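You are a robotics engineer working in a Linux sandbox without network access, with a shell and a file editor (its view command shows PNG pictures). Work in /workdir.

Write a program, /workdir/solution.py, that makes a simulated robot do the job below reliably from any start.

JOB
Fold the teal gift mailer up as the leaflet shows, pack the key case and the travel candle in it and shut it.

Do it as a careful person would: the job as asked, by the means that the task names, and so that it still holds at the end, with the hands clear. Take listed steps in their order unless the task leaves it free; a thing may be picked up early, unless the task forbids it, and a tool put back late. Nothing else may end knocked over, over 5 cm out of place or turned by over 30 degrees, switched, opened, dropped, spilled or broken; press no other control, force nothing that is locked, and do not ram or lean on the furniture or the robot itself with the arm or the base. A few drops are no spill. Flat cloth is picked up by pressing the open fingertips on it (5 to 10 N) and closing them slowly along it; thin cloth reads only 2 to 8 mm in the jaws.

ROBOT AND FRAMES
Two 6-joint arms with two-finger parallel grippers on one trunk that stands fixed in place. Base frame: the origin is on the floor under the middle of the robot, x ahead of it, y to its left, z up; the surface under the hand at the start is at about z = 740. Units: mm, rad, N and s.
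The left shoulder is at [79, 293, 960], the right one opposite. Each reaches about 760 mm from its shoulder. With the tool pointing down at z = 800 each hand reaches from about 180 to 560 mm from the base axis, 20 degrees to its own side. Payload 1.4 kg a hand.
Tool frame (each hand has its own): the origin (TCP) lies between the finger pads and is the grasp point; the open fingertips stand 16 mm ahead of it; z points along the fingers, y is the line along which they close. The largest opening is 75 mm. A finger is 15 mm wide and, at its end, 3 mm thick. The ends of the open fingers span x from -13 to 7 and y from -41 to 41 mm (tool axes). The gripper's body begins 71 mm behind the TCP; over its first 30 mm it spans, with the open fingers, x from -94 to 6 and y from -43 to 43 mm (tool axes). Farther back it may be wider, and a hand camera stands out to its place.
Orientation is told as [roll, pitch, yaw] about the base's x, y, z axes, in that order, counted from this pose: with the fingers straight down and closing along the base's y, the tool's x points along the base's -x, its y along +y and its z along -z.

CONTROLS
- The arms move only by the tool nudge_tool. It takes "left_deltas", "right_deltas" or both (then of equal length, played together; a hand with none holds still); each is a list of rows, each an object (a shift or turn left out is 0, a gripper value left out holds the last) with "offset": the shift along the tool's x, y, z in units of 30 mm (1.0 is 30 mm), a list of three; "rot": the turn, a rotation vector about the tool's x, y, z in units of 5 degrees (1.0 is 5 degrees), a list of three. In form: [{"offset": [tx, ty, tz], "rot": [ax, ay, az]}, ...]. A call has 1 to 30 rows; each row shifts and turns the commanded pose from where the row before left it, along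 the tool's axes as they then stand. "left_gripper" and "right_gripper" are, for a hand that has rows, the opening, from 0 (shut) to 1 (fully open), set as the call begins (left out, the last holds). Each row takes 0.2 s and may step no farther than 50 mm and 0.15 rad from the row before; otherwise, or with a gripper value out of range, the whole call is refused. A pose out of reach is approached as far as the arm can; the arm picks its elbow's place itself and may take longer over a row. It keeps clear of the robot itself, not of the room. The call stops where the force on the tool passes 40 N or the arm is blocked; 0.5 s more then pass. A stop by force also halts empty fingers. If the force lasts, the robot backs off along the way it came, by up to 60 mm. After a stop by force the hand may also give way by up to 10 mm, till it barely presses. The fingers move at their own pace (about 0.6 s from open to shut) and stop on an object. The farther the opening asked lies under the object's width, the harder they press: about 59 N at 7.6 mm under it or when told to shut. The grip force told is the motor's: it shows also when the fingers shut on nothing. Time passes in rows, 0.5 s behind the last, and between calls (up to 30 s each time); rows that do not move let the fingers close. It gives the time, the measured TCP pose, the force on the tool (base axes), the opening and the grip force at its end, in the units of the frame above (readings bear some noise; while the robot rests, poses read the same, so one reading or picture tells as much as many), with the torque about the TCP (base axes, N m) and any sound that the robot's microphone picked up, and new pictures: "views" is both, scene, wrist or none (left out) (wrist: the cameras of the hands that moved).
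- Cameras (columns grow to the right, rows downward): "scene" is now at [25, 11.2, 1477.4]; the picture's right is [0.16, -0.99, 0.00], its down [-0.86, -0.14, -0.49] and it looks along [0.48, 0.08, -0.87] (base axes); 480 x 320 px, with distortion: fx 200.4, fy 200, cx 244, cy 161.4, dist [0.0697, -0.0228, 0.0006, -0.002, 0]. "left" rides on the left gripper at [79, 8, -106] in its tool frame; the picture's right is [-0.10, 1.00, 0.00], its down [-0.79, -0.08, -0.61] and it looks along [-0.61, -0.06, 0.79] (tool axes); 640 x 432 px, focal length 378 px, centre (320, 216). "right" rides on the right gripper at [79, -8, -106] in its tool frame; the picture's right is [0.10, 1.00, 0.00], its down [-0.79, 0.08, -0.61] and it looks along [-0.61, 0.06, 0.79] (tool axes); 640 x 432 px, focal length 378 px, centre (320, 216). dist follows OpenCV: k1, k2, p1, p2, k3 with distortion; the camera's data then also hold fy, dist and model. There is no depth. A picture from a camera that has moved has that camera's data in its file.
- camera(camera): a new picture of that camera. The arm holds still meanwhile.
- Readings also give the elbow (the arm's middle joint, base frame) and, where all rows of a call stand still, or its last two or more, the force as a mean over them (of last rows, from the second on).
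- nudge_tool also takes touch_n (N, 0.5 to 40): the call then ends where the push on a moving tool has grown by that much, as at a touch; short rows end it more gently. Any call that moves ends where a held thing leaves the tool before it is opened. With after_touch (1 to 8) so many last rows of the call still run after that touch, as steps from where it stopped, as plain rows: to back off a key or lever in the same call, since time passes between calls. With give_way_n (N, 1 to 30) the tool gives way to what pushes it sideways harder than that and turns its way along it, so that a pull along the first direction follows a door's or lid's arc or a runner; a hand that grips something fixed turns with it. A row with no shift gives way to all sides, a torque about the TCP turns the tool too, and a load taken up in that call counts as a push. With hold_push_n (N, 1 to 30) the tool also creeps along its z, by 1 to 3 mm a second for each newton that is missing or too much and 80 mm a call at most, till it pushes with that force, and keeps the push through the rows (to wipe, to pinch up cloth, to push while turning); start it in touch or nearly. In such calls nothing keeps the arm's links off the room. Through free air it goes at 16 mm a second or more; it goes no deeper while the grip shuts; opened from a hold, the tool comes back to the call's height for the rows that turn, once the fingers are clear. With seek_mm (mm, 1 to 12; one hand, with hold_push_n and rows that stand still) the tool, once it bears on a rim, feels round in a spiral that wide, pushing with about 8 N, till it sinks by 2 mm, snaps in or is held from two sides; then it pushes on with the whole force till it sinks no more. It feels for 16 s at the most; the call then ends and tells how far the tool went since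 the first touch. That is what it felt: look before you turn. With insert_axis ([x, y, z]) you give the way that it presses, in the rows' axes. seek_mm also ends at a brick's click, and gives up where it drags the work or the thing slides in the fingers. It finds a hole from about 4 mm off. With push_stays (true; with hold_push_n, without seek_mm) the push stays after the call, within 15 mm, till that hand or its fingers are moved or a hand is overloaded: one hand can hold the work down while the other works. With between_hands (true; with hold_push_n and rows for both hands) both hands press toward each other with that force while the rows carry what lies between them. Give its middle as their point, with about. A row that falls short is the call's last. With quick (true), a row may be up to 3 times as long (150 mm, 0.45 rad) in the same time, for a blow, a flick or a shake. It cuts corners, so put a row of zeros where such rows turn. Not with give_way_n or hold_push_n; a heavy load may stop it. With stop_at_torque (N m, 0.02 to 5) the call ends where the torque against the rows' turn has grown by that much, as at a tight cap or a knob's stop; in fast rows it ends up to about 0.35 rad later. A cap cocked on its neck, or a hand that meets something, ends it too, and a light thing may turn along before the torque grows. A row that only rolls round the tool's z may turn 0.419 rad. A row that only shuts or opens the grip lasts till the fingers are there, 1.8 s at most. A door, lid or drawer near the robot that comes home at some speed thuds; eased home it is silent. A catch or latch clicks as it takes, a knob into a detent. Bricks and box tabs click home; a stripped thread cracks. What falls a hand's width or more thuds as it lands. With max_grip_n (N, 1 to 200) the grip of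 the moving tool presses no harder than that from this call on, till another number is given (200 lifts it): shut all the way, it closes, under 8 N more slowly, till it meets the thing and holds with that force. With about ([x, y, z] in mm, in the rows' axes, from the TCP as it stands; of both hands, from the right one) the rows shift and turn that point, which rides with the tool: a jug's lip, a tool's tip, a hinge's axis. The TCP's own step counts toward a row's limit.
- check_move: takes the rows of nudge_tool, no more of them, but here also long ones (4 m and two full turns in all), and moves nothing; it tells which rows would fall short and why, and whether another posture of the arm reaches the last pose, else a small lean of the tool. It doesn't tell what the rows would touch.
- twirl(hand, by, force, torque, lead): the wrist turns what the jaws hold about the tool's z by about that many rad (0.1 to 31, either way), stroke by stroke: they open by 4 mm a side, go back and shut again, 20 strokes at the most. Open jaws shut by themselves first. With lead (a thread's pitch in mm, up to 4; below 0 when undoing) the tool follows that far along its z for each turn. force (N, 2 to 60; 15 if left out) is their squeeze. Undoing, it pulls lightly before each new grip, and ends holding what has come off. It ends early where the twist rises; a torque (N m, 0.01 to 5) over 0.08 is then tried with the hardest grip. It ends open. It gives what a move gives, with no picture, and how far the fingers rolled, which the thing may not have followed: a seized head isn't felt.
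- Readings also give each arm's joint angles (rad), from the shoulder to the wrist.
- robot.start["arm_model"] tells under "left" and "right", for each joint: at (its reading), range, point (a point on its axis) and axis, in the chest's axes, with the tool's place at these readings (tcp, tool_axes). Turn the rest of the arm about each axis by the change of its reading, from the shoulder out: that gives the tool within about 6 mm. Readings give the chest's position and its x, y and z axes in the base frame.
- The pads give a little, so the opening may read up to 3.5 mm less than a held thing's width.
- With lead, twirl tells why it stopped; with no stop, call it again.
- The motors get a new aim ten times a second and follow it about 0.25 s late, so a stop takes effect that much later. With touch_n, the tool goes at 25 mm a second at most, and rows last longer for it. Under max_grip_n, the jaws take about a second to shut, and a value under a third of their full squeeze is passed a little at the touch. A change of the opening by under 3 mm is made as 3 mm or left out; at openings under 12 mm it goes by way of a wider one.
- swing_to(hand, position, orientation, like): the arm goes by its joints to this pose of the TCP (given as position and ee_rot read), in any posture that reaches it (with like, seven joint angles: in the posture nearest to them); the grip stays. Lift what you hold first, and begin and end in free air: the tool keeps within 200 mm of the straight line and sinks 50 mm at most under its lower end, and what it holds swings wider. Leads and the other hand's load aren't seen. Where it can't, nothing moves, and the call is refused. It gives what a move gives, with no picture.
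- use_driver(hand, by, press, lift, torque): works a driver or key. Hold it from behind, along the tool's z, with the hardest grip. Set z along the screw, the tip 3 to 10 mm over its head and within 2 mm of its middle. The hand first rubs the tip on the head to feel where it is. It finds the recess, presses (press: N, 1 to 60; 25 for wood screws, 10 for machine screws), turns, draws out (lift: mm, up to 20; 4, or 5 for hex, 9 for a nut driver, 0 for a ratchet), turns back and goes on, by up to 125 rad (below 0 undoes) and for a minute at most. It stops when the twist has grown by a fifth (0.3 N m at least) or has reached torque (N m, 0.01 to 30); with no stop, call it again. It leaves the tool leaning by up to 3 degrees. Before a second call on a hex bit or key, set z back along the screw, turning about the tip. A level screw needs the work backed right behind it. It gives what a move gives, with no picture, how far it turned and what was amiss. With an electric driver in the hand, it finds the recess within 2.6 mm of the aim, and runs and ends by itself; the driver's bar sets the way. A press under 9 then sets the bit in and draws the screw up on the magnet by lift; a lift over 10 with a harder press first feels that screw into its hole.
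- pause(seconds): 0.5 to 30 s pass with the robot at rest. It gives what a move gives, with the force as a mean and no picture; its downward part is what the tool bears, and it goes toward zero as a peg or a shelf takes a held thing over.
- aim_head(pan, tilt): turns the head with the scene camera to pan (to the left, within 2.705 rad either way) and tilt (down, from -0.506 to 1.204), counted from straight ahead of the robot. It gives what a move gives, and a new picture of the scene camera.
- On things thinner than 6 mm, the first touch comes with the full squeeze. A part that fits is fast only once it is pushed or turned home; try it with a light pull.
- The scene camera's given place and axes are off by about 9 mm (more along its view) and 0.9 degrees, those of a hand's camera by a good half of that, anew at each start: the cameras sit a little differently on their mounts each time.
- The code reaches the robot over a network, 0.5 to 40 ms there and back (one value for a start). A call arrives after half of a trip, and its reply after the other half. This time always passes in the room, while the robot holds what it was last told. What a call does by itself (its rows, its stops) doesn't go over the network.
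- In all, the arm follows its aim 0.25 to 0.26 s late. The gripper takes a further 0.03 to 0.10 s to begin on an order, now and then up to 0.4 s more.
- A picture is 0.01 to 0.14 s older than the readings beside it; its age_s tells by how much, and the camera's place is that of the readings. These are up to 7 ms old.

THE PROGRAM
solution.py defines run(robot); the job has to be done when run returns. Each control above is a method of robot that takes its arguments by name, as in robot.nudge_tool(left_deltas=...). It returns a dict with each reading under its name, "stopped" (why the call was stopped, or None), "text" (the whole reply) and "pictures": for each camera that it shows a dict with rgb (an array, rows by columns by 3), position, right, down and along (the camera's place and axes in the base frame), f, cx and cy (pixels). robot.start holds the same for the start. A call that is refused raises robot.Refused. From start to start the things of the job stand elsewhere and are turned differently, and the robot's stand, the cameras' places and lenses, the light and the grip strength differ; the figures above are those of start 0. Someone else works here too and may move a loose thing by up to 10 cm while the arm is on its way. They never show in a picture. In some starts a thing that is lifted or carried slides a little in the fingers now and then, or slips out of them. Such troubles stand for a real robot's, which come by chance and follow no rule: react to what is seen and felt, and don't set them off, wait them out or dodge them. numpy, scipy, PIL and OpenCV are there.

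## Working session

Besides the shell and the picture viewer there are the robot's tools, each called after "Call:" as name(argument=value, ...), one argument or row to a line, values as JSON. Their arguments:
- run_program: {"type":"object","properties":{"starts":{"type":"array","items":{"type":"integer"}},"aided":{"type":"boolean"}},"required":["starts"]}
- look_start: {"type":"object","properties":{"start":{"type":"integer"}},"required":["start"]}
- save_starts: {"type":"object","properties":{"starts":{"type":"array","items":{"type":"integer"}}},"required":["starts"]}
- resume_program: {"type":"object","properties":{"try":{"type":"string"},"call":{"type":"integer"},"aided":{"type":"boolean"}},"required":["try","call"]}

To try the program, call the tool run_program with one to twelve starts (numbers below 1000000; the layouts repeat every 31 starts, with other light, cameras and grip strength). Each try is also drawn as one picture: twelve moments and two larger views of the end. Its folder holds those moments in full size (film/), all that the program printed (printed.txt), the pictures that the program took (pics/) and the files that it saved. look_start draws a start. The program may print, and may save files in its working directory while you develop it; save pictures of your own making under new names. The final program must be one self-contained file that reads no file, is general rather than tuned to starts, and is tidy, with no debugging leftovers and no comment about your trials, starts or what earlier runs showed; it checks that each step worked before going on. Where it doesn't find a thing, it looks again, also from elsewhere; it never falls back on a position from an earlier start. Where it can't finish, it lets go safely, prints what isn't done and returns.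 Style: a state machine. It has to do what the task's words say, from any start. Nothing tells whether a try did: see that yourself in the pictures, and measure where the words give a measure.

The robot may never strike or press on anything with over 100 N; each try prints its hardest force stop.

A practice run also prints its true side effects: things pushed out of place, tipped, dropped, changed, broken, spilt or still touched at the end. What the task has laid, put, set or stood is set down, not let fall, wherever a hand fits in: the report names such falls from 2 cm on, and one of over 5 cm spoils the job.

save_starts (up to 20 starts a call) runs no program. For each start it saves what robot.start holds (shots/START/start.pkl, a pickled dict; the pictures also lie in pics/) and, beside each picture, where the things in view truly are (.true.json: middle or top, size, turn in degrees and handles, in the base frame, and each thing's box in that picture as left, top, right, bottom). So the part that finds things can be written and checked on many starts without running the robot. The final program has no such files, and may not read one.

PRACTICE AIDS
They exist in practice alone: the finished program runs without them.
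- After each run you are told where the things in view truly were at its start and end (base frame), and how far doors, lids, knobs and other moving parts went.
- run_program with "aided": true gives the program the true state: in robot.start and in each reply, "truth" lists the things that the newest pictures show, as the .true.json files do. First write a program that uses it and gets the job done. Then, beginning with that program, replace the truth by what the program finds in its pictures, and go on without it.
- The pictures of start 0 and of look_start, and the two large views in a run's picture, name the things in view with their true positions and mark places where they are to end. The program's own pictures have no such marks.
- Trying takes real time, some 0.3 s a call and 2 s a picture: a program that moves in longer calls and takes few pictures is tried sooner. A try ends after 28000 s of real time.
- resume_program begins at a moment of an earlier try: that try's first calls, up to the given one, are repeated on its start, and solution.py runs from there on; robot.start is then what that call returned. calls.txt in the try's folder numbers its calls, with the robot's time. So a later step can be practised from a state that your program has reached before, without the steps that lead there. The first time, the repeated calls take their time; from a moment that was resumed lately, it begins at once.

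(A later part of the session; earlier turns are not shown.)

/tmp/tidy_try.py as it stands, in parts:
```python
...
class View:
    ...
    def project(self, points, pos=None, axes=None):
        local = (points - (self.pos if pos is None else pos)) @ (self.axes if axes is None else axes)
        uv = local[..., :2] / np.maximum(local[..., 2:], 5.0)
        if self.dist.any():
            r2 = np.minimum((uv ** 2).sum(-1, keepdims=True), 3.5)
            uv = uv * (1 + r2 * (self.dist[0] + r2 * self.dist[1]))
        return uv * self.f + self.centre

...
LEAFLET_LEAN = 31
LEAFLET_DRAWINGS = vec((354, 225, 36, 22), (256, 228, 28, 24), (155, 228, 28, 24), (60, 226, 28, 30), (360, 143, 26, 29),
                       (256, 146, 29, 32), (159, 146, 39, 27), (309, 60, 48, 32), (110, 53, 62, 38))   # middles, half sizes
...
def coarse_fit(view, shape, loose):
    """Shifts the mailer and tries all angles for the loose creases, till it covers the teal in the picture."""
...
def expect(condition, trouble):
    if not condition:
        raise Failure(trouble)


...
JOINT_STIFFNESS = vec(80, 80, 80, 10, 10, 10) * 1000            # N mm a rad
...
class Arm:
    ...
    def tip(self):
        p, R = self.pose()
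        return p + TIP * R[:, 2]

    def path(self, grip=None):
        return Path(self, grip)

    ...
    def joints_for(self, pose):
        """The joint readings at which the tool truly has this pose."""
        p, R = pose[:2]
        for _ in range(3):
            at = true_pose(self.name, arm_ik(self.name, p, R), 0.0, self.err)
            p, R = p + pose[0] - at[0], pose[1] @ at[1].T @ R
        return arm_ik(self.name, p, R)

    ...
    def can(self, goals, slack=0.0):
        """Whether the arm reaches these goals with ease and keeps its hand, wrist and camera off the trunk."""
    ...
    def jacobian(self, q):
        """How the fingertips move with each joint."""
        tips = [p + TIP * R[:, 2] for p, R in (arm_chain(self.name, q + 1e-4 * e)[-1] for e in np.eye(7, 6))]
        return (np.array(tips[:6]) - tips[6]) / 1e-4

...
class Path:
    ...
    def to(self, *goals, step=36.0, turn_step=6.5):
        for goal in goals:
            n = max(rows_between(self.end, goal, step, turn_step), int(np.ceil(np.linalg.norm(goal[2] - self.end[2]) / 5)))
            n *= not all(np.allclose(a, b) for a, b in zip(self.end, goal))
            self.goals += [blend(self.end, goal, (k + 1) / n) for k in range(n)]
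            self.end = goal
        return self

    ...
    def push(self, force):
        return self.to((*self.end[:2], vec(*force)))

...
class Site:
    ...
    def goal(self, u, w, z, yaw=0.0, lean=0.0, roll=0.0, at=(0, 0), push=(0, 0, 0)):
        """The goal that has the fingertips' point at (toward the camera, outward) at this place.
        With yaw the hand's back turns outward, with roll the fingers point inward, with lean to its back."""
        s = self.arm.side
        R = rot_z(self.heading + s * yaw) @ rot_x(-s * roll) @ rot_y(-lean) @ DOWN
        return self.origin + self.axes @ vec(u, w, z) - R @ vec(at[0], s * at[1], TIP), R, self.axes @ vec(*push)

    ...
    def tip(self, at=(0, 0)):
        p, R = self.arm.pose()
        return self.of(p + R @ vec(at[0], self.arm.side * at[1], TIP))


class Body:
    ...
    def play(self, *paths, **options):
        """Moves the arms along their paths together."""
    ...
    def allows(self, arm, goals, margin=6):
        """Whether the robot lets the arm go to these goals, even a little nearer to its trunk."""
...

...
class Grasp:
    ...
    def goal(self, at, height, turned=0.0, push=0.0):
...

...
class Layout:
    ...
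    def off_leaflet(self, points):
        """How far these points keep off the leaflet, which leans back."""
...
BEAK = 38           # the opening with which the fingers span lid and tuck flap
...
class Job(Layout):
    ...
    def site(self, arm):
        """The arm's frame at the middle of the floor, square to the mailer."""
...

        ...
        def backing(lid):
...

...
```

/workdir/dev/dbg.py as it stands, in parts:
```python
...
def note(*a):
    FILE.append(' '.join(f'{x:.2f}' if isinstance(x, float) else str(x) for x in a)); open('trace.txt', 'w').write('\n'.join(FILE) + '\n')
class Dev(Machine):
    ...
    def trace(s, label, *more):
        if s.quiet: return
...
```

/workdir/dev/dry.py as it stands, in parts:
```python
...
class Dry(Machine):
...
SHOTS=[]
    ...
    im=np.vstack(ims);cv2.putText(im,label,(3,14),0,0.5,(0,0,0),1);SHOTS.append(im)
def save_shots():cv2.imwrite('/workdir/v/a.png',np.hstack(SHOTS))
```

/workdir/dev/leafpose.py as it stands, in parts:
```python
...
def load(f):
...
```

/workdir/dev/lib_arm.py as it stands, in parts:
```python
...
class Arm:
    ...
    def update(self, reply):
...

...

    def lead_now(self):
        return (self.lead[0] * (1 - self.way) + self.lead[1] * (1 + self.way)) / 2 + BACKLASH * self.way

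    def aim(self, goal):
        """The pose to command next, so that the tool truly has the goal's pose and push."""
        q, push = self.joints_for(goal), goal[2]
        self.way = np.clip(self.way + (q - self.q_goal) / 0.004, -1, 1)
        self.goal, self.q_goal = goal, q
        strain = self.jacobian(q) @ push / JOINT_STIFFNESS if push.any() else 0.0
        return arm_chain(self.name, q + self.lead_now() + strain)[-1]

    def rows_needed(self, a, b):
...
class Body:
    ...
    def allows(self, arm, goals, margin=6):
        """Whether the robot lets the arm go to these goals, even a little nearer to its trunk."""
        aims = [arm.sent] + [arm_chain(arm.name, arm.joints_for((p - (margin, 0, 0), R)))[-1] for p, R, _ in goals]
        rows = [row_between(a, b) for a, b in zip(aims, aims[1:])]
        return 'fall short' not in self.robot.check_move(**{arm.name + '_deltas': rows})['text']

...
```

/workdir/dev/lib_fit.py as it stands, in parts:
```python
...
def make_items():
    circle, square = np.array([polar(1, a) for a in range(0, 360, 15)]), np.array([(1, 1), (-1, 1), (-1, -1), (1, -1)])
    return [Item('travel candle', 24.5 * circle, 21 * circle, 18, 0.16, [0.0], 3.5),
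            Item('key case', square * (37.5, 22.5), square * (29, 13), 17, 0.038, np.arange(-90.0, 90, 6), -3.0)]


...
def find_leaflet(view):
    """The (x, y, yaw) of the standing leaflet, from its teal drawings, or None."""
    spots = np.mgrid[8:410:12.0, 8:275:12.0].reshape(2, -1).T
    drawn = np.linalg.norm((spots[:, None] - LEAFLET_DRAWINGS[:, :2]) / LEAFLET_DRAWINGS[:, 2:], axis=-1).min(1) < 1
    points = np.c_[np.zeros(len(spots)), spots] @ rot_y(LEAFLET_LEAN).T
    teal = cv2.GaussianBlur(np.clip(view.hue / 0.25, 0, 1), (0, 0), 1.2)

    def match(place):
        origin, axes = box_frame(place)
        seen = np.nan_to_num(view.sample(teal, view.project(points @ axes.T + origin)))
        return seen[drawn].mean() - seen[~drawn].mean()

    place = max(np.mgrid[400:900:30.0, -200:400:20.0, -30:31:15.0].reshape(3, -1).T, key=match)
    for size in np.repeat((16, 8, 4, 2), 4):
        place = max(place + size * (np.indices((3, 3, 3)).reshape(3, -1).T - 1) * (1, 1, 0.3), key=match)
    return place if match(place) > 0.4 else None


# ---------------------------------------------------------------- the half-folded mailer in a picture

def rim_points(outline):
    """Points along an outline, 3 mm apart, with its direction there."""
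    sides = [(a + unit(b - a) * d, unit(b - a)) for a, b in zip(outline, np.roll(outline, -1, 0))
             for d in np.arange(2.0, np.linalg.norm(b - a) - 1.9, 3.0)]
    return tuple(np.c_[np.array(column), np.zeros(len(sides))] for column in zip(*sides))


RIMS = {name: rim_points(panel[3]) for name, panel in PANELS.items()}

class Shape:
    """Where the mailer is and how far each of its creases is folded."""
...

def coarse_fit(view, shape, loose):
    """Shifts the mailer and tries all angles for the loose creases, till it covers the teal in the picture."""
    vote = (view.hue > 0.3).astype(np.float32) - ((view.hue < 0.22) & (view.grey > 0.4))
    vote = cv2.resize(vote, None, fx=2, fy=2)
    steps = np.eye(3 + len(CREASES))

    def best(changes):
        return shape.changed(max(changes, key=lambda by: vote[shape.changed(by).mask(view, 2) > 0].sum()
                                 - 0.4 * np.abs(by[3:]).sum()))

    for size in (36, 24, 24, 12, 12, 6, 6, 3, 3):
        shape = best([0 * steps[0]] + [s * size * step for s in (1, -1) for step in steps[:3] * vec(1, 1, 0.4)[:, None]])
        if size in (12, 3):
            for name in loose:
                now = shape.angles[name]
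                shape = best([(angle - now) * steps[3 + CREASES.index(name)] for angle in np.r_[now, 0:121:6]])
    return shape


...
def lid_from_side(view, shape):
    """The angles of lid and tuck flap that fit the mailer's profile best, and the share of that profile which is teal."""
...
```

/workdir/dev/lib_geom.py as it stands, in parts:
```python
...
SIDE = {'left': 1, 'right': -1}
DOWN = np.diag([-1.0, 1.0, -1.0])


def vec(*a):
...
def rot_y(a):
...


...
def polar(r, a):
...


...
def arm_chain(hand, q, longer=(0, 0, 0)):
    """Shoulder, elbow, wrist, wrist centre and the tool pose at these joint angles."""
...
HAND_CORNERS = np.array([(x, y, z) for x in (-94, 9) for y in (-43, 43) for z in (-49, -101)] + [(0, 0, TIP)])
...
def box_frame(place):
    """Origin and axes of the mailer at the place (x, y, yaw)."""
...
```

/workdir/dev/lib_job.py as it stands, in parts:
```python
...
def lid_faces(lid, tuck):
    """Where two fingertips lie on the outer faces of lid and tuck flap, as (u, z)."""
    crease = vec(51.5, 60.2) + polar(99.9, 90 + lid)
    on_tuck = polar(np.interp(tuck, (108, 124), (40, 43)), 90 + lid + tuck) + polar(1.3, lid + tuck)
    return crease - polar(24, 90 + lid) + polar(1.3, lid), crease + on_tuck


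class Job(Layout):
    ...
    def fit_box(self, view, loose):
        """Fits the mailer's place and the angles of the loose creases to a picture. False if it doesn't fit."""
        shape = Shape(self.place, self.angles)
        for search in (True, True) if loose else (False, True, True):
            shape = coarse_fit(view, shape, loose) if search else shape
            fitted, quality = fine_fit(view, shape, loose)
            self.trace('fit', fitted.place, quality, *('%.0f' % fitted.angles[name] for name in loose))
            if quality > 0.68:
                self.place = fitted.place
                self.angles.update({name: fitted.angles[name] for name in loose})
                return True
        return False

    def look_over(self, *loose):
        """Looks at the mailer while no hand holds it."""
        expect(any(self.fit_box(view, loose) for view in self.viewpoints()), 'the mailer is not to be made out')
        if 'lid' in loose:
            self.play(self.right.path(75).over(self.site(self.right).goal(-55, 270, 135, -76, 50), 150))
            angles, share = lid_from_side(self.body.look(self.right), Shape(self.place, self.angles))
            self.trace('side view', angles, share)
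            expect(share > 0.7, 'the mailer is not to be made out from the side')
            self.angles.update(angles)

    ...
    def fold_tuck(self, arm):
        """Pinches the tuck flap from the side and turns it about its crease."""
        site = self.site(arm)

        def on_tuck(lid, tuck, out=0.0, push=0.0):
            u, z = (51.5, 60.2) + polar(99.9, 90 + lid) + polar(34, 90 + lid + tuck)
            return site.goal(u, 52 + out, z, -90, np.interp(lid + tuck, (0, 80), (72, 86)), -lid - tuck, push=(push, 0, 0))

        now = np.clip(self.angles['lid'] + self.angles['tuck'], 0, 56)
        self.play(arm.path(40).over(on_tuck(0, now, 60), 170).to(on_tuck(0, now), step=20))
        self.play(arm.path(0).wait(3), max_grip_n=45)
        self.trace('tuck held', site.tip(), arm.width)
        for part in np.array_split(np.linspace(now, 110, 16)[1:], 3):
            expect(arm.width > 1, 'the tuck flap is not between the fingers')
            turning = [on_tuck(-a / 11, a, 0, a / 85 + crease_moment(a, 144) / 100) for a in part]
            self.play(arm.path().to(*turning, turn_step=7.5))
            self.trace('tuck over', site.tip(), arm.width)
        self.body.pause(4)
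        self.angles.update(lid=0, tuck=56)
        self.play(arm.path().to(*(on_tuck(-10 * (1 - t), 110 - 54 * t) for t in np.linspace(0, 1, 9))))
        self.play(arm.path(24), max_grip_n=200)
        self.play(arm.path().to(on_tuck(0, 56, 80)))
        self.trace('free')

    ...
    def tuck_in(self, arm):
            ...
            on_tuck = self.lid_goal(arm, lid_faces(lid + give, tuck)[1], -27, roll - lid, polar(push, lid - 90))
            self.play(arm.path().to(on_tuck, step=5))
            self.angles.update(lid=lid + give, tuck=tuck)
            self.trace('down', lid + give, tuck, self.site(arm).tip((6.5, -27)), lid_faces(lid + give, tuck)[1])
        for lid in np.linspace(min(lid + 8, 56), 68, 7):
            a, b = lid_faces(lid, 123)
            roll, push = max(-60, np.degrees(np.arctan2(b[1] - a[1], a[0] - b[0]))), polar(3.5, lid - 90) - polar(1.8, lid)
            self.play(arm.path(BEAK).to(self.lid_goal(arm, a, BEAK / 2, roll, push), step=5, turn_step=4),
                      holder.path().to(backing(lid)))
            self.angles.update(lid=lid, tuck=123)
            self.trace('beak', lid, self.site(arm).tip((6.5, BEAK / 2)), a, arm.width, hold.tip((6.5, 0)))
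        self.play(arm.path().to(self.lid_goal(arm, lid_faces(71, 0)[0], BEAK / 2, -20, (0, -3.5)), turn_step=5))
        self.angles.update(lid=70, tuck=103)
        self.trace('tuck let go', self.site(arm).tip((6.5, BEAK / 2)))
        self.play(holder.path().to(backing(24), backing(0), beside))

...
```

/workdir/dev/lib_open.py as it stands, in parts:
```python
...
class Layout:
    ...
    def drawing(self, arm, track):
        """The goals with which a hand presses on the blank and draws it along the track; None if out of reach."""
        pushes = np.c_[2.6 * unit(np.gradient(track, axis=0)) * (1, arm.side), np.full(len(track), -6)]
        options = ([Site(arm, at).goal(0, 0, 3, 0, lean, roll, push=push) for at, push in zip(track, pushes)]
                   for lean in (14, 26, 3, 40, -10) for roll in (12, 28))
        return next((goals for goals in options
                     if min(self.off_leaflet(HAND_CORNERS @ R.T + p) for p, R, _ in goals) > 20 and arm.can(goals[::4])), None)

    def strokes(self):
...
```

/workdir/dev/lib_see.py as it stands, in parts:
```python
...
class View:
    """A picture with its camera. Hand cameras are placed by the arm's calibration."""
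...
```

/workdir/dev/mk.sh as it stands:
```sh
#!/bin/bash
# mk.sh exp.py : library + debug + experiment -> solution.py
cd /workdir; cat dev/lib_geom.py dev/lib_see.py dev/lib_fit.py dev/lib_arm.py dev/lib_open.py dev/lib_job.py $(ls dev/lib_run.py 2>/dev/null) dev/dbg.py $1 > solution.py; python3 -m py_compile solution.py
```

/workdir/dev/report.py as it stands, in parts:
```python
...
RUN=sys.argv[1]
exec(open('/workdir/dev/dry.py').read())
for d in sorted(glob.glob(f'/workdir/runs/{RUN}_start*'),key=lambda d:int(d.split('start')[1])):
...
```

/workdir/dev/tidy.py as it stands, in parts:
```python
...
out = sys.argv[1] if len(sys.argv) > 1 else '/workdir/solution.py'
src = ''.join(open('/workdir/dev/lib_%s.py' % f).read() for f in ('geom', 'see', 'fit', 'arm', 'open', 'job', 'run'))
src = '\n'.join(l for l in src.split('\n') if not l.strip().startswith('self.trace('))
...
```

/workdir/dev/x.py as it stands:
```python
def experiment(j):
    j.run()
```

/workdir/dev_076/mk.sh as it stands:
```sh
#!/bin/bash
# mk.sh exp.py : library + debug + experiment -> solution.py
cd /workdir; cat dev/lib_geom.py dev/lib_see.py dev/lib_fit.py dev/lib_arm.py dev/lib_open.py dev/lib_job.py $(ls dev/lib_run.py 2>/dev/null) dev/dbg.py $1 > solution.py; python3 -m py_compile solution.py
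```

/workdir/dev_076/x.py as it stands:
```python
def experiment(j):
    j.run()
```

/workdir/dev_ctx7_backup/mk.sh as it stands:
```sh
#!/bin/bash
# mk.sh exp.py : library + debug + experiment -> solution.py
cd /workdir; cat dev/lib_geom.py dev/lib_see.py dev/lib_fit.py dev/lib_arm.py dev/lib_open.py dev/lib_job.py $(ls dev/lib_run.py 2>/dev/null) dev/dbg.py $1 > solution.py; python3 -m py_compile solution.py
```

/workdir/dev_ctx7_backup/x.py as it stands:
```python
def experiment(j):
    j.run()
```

```bash
cd /workdir && cat > /tmp/w3.py <<'E'
exec(open('/workdir/dev/dry.py').read())
import sys,glob
for d in sys.argv[1:]:
  for f in sorted(glob.glob(f'/workdir/runs/{d}*/log.pkl')):
    L,P=pickle.load(open(f,'rb'));T=open(f.replace('log.pkl','trace.txt')).read().split('\n')
    for t in [t for t in T if 'side view' in t]:
        n=int(t.split()[0]);p=[p for p in P if p['n']==n][0];e=L[p['log']];j=Dry(e['job']['place']);a=j.right;a.__dict__.update(e['arms']['right']);v=View(p,a)
        ang=e['job']['angles'];tr=[int((re.search(rf' {k}=(-?\d+)',t) or [0,0])[1]) for k in ('ba','li','tu')]
        out=[]
        for back in (ang['back'],90):
            sh=Shape(j.place,{**ang,'back':back});vote=np.where(v.hue>0.3,1,-1).astype('f4')
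            def match(lid,tuck):
                mask=cv2.erode(Shape(sh.place,{**sh.angles,'lid':lid,'tuck':tuck}).mask(v),None)[8:-8,8:-8];x,y,w,h=cv2.boundingRect(mask)
                return cv2.matchTemplate(vote[y:y+h+16,x:x+w+16],mask[y:y+h,x:x+w].astype('f4'),cv2.TM_CCORR).max(),lid,tuck
            c=lid_from_side(v,sh)[0]
            out.append((back,c['lid'],c['tuck'],max(match(c['lid']+a,c['tuck']+b) for a in range(-4,5) for b in range(-8,9,2))[1:]))
        print(f[14:25],n,'true',tr,out)
        im=v.rgb[...,::-1].copy();m=Shape(j.place,{**ang,'lid':tr[1],'tuck':tr[2]}).mask(v);cv2.drawContours(im,cv2.findContours(m,cv2.RETR_LIST,1)[0],-1,(0,0,255),1);SHOTS.append(im)
cv2.imwrite('/workdir/v/a.png',np.hstack(SHOTS[:2]))
E
ls runs/*/log.pkl; python3 /tmp/w3.py 089
```

```text
runs/005_start7/log.pkl
runs/006_start11/log.pkl
runs/007_start1/log.pkl
runs/007_start11/log.pkl
runs/007_start29/log.pkl
runs/007_start3/log.pkl
runs/008_start11/log.pkl
runs/009_start3/log.pkl
runs/010_start3/log.pkl
runs/011_start3/log.pkl
runs/012_start3/log.pkl
runs/013_start3/log.pkl
runs/014_start3/log.pkl
runs/015_start3/log.pkl
runs/016_start3/log.pkl
runs/017_start3/log.pkl
runs/018_start3/log.pkl
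runs/019_start3/log.pkl
runs/021_start3/log.pkl
runs/022_start3/log.pkl
runs/023_start3/log.pkl
runs/024_start3/log.pkl
runs/025_start3/log.pkl
runs/026_start3/log.pkl
runs/027_start3/log.pkl
runs/028_start3/log.pkl
runs/029_start3/log.pkl
runs/030_start3/log.pkl
runs/031_start3/log.pkl
runs/032_start3/log.pkl
runs/033_start3/log.pkl
runs/034_start29/log.pkl
runs/035_start29/log.pkl
runs/036_start29/log.pkl
runs/037_start29/log.pkl
runs/038_start29/log.pkl
runs/039_start29/log.pkl
runs/040_start29/log.pkl
runs/041_start29/log.pkl
runs/042_start29/log.pkl
runs/043_start29/log.pkl
runs/044_start29/log.pkl
runs/045_start29/log.pkl
runs/046_start29/log.pkl
runs/047_start29/log.pkl
runs/048_start29/log.pkl
runs/049_start29/log.pkl
runs/050_start29/log.pkl
runs/051_start29/log.pkl
runs/052_start29/log.pkl
runs/053_start29/log.pkl
runs/054_start29/log.pkl
runs/055_start29/log.pkl
runs/056_start29/log.pkl
runs/057_start29/log.pkl
runs/058_start29/log.pkl
runs/059_start29/log.pkl
runs/060_start29/log.pkl
runs/061_start29/log.pkl
runs/062_start29/log.pkl
runs/063_start29/log.pkl
runs/064_start29/log.pkl
runs/065_start29/log.pkl
runs/066_start29/log.pkl
runs/067_start19/log.pkl
runs/067_start23/log.pkl
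runs/067_start8/log.pkl
runs/068_start23/log.pkl
runs/069_start1/log.pkl
runs/069_start19/log.pkl
runs/069_start5/log.pkl
runs/070_start1/log.pkl
runs/070_start14/log.pkl
runs/070_start20/log.pkl
runs/070_start30/log.pkl
runs/071_start14/log.pkl
runs/072_start12/log.pkl
runs/072_start4/log.pkl
runs/073_start4/log.pkl
runs/074_start15/log.pkl
runs/075_start15/log.pkl
runs/076_start7/log.pkl
runs/077_start7/log.pkl
runs/078_start23/log.pkl
runs/079_start23/log.pkl
runs/080_start23/log.pkl
runs/081_start23/log.pkl
runs/082_start23/log.pkl
runs/086_start109/log.pkl
runs/088_start31/log.pkl
runs/088_start33/log.pkl
runs/088_start34/log.pkl
runs/088_start39/log.pkl
runs/088_start42/log.pkl
runs/088_start58/log.pkl
runs/088_start61/log.pkl
runs/088_start66/log.pkl
runs/088_start67/log.pkl
runs/088_start69/log.pkl
runs/088_start72/log.pkl
runs/088_start85/log.pkl
runs/089_start85/log.pkl
runs/090_start85/log.pkl
runs/091_start34/log.pkl
runs/092_start34/log.pkl
runs/093_start71/log.pklTraceback (most recent call last):
  File "/tmp/w3.py", line 19, in <module>
    cv2.imwrite('/workdir/v/a.png',np.hstack(SHOTS[:2]))
                                   ~~~~~~~~~^^^^^^^^^^^
    return _nx.concatenate(arrs, 1, dtype=dtype, casting=casting)
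           ~~~~~~~~~~~~~~~^^^^^^^^^^^^^^^^^^^^^^^^^^^^^^^^^^^^^^^
ValueError: need at least one array to concatenate
```

```bash
cd /workdir && grep -l "side view" $(ls runs/*/log.pkl | sed 's/log.pkl/trace.txt/') 2>/dev/null; python3 /tmp/w3.py 07 08 2>&1 | tail -20
```

```text
runs/074_start15/trace.txt
runs/075_start15/trace.txt
runs/082_start23/trace.txt
074_start15 318 true [0, 0, 54] [(89, 3, 56, (3, 54)), (90, 0, 56, (1, 56))]
074_start15 343 true [91, 31, 76] [(89, 36, 72, (35, 74)), (90, 33, 80, (33, 76))]
074_start15 368 true [91, 37, 76] [(89, 39, 80, (40, 76)), (90, 39, 72, (38, 78))]
074_start15 391 true [91, 91, 88] [(89, 90, 89, (94, 97)), (90, 88, 91, (92, 99))]
075_start15 318 true [0, 0, 54] [(89, 3, 56, (3, 54)), (90, 0, 56, (1, 54))]
075_start15 340 true [91, 91, 88] [(89, 90, 89, (94, 97)), (90, 90, 89, (94, 97))]
075_start15 346 true [91, 91, 88] [(89, 90, 89, (94, 97)), (90, 90, 89, (94, 97))]
082_start23 376 true [0, 0, 0] [(89, 3, 56, (2, 56)), (90, 0, 56, (1, 56))]
082_start23 400 true [91, 91, 0] [(89, 90, 89, (94, 97)), (90, 90, 89, (94, 97))]
Traceback (most recent call last):
  File "/tmp/w3.py", line 5, in <module>
    L,P=pickle.load(open(f,'rb'));T=open(f.replace('log.pkl','trace.txt')).read().split('\n')
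                                    ~~~~^^^^^^^^^^^^^^^^^^^^^^^^^^^^^^^^^^
FileNotFoundError: [Errno 2] No such file or directory: '/workdir/runs/086_start109/trace.txt'
```

```bash
cd /workdir && cp -r dev dev_093 && python3 - <<'E'
import re
def sub(f,a,b,n=1):
    s=open(f).read(); assert s.count(a)==n,(f,a,s.count(a)); open(f,'w').write(s.replace(a,b))
F,A,O,J,R=('dev/lib_%s.py'%k for k in ('fit','arm','open','job','run'))
# leaflet drawings tell nothing about the mailer
sub(F,'''    return place if match(place) > 0.4 else None
''','''    return place if match(place) > 0.4 else None


def leaflet_drawings(view, place):
    """The part of the picture that the drawings of the leaflet at this place take up."""
    mask = np.zeros(view.grey.shape, np.uint8)
    if place is not None:
        origin, axes = box_frame(place)
        for drawing in LEAFLET_DRAWINGS:
            corners = np.c_[np.zeros(4), drawing[:2] + (drawing[2:] + 6) * SQUARE] @ (axes @ rot_y(LEAFLET_LEAN)).T + origin
            cv2.fillConvexPoly(mask, np.round(view.project(corners)).astype(np.int32), 1)
    return mask > 0
''')
sub(F,'''    circle, square = np.array([polar(1, a) for a in range(0, 360, 15)]), np.array([(1, 1), (-1, 1), (-1, -1), (1, -1)])
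''','''    circle = np.array([polar(1, a) for a in range(0, 360, 15)])
''')
sub(F,"square * (37.5, 22.5), square * (29, 13)","SQUARE * (37.5, 22.5), SQUARE * (29, 13)")
sub('dev/lib_geom.py','''DOWN = np.diag([-1.0, 1.0, -1.0])
''','''DOWN = np.diag([-1.0, 1.0, -1.0])
SQUARE = np.array([(1, 1), (-1, 1), (-1, -1), (1, -1)])
''')
sub(F,'''def coarse_fit(view, shape, loose):
    """Shifts the mailer and tries all angles for the loose creases, till it covers the teal in the picture."""
    vote = (view.hue > 0.3).astype(np.float32) - ((view.hue < 0.22) & (view.grey > 0.4))
''','''def coarse_fit(view, shape, loose, leaflet):
    """Shifts the mailer and tries all angles for the loose creases, till it covers the teal that is not the leaflet's."""
    teal = (view.hue > 0.3) & ~leaflet_drawings(view, leaflet)
    vote = teal.astype(np.float32) - ((view.hue < 0.22) & (view.grey > 0.4))
''')
sub(J,"coarse_fit(view, shape, loose) if","coarse_fit(view, shape, loose, self.leaflet) if")
# tuck flap
sub(J,"np.interp(tuck, (108, 124), (40, 43))","np.interp(tuck, (108, 124), (38, 43))")
sub(J,"self.angles.update(lid=0, tuck=56)","self.angles.update(back=90, lid=0, tuck=56)")
sub(J,'''                      holder.path().to(backing(lid)))
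            self.angles.update(lid=lid, tuck=123)
            self.trace('beak', lid, self.site(arm).tip((6.5, BEAK / 2)), a, arm.width, hold.tip((6.5, 0)))
''','''                      holder.path().to(backing(lid)), max_grip_n=25)
            self.trace('beak', lid, self.site(arm).tip((6.5, BEAK / 2)), a, arm.width, hold.tip((6.5, 0)))
            expect(arm.width < BEAK + 8, 'the tuck flap does not give way to the fingers')
            self.angles.update(lid=lid, tuck=123)
''')
sub(J,"self.play(holder.path().to(backing(24), backing(0), beside))","self.play(holder.path().to(backing(24), backing(0)).to(beside, step=14))")
# strokes that the robot allows
sub(A,'''    def lead_now(self):''','''    def strain(self, q, push):
        """How far the soft joints have to be aimed beyond their angles for this push."""
        return self.jacobian(q) @ push / JOINT_STIFFNESS if push.any() else 0.0

    def lead_now(self):''')
sub(A,'''        q, push = self.joints_for(goal), goal[2]
''','''        q = self.joints_for(goal)
''')
sub(A,'''        strain = self.jacobian(q) @ push / JOINT_STIFFNESS if push.any() else 0.0
        return arm_chain(self.name, q + self.lead_now() + strain)[-1]
''','''        return arm_chain(self.name, q + self.lead_now() + self.strain(q, goal[2]))[-1]
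''')
sub(A,'''        aims = [arm.sent] + [arm_chain(arm.name, arm.joints_for((p - (margin, 0, 0), R)))[-1] for p, R, _ in goals]
''','''        joints = [arm.joints_for((p - (margin, 0, 0), R)) for p, R, _ in goals]
        aims = [arm.sent] + [arm_chain(arm.name, q + arm.strain(q, goal[2]))[-1] for q, goal in zip(joints, goals)]
''')
sub(O,'''        return next((goals for goals in options
                     if min(self.off_leaflet(HAND_CORNERS @ R.T + p) for p, R, _ in goals) > 20 and arm.can(goals[::4])), None)
''','''        return next((goals for goals in options if min(self.off_leaflet(HAND_CORNERS @ R.T + p) for p, R, _ in goals) > 20
                     and arm.can(goals[::4]) and self.body.allows(arm, goals[::4])), None)
''')
E
python3 dev/tidy.py /tmp/tidy_try.py; grep -n "allows" dev/*.py | cut -c1-160; sed -n 1,12p /dev/null; python3 - <<'E'
import pickle
L,P=pickle.load(open('/workdir/runs/093_start71/log.pkl','rb'))
for e in L:
    if e['n'] in (55,56): print(e['n'],e['name'],e['reply']['text'][:900],'\n')
print([ (e['n'],e['reply']['text'][:300]) for e in L if e['name']=='check_move'][:2])
E
```

```text
unknown names set() | lines 1940 | longest 130
dev/lib_arm.py:270:    def allows(self, arm, goals, margin=6):
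dev/lib_open.py:198:                     and arm.can(goals[::4]) and self.body.allows(arm, goals[::4])), None)
dev/lib_open.py:264:        """The best way to take the item that the robot allows, or None."""
dev/lib_open.py:273:            if grasp.arm.can(goals, 12) and self.body.allows(grasp.arm, goals):
dev/lib_open.py:341:                if arm.can(way[2:]) and self.body.allows(arm, way, 0):
dev/sweep.py:10:        Dry.__init__(s,place);s.swept={};s.state=None;s.worst={};s.fit_box=lambda*a:True;s.body.allows=lambda*a,**k:True;s.last=vec(*place)
55 nudge_tool time: 88.3
left_position: [424.7, 100.5, 775.5]
left_ee_rot: [-0.21, -0.016, 0.04]
left_contact_force: [0.8, 0.3, 0.5]
left_ft_torque: [0.08, 0.01, -0.03]
left_width: 0.0
left_grasp_force: 41.6
left_joint angles: [0.384, 0.813, 0.0, 1.534, 0.693, 1.388, 0.431]
left_elbow: [255.9, 220.8, 1141.0]
right_position: [290.2, -189.2, 766.5]
right_ee_rot: [0.174, -0.183, -0.094]
right_contact_force: [-0.2, -0.7, 1.3]
right_ft_torque: [0.03, 0.05, 0.06]
right_width: 0.0
right_grasp_force: 42.0
right_joint angles: [0.323, 0.276, 0.0, 2.494, 0.133, 1.485, 0.41]
right_elbow: [147.0, -271.0, 1214.0]
left joints allow a turn about the tool's z of: [2.618, -1.571]
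right joints allow a turn about the tool's z of: [1.571, -2.618]
chest position: [-0.1, 0.0, 960.0]
chest axes: [[1.0, 0.0, 0.0], [0.0, 1.0, 0.0], [0.0, 0.0, 1.0]]
head pan, tilt: [0.002, 1.051] 

56 nudge_tool time: 89.4
left_position: [425.1, 101.1, 759.0]
left_ee_rot: [-0.206, -0.016, 0.042]
left_contact_force: [-2.3, 0.7, 5.4]
left_ft_torque: [0.04, 0.0, 0.01]
left_width: 0.0
left_grasp_force: 41.8
left_joint angles: [0.384, 0.85, 0.0, 1.539, 0.651, 1.389, 0.433]
left_elbow: [262.9, 217.9, 1134.1]
right_position: [291.1, -189.8, 755.1]
right_ee_rot: [0.176, -0.189, -0.096]
right_contact_force: [-0.2, -1.4, 8.9]
right_ft_torque: [-0.01, 0.0, 0.02]
right_width: 0.0
right_grasp_force: 41.5
right_joint angles: [0.321, 0.321, 0.0, 2.506, 0.07, 1.485, 0.41]
right_elbow: [157.9, -267.0, 1210.0]
right hand out of reach, approached as far as the arm can: row 3 (row 3: the arm would meet the robot's body; short by 5.0 mm and 0.017 rad)
left joints allow a turn about the tool's z of: [2.618, -1.571]
right joints allow a turn about the tool's z of: [1.745, -2.618]
chest position: [-0.2, 0.0, 960.0]
che 

[(26, 'every row is in reach'), (35, 'every row is in reach')]
```

```bash
cd /workdir && bash dev/mk.sh dev/x.py && python3 /tmp/m4.py 8 2>&1 | tail -32 | head -6
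```

```text
    front_wall/l:6 turn_round/box:10 right_ears/box:10 left_ears/box:10 left_ears/l:5 left_wall/box:10 right_wall/box:10 left_wing/box:10 right_wing/box:10 tuck_flap/box:10 tuck_flap/l:-3
    left_wall/l:0.62,208 right_wall/l:0.14,255 right_wall/r:0.14,262 left_wing/r:0.28,203 right_wing/l:0.58,203 tuck_flap/r:0.35,205 tuck_flap/l:0.15,315 shut/l:0.10,231 shut/r:0.14,344
L1 [630.  42.   2.] from [414. -82.  76.] pivot [ 453. -140.] work [478. -70.] turn y -70 n 25 mid [420. -70.]
L19 [642.  44.   9.] from [ 397.  -67. -107.] pivot [ 438. -110.] work [478. -40.] turn y -40 n 23 mid [420. -40.]
L30 [592. 138.   2.] from [298.  89. -82.] pivot [ 453. -100.] work [478. -30.] turn y -30 n 22 mid [420. -30.]
L4 [676.   8.  15.] from [ 466. -114. -114.] pivot [ 453. -140.] work [478. -70.] turn y -70 n 25 mid [420. -70.]
```

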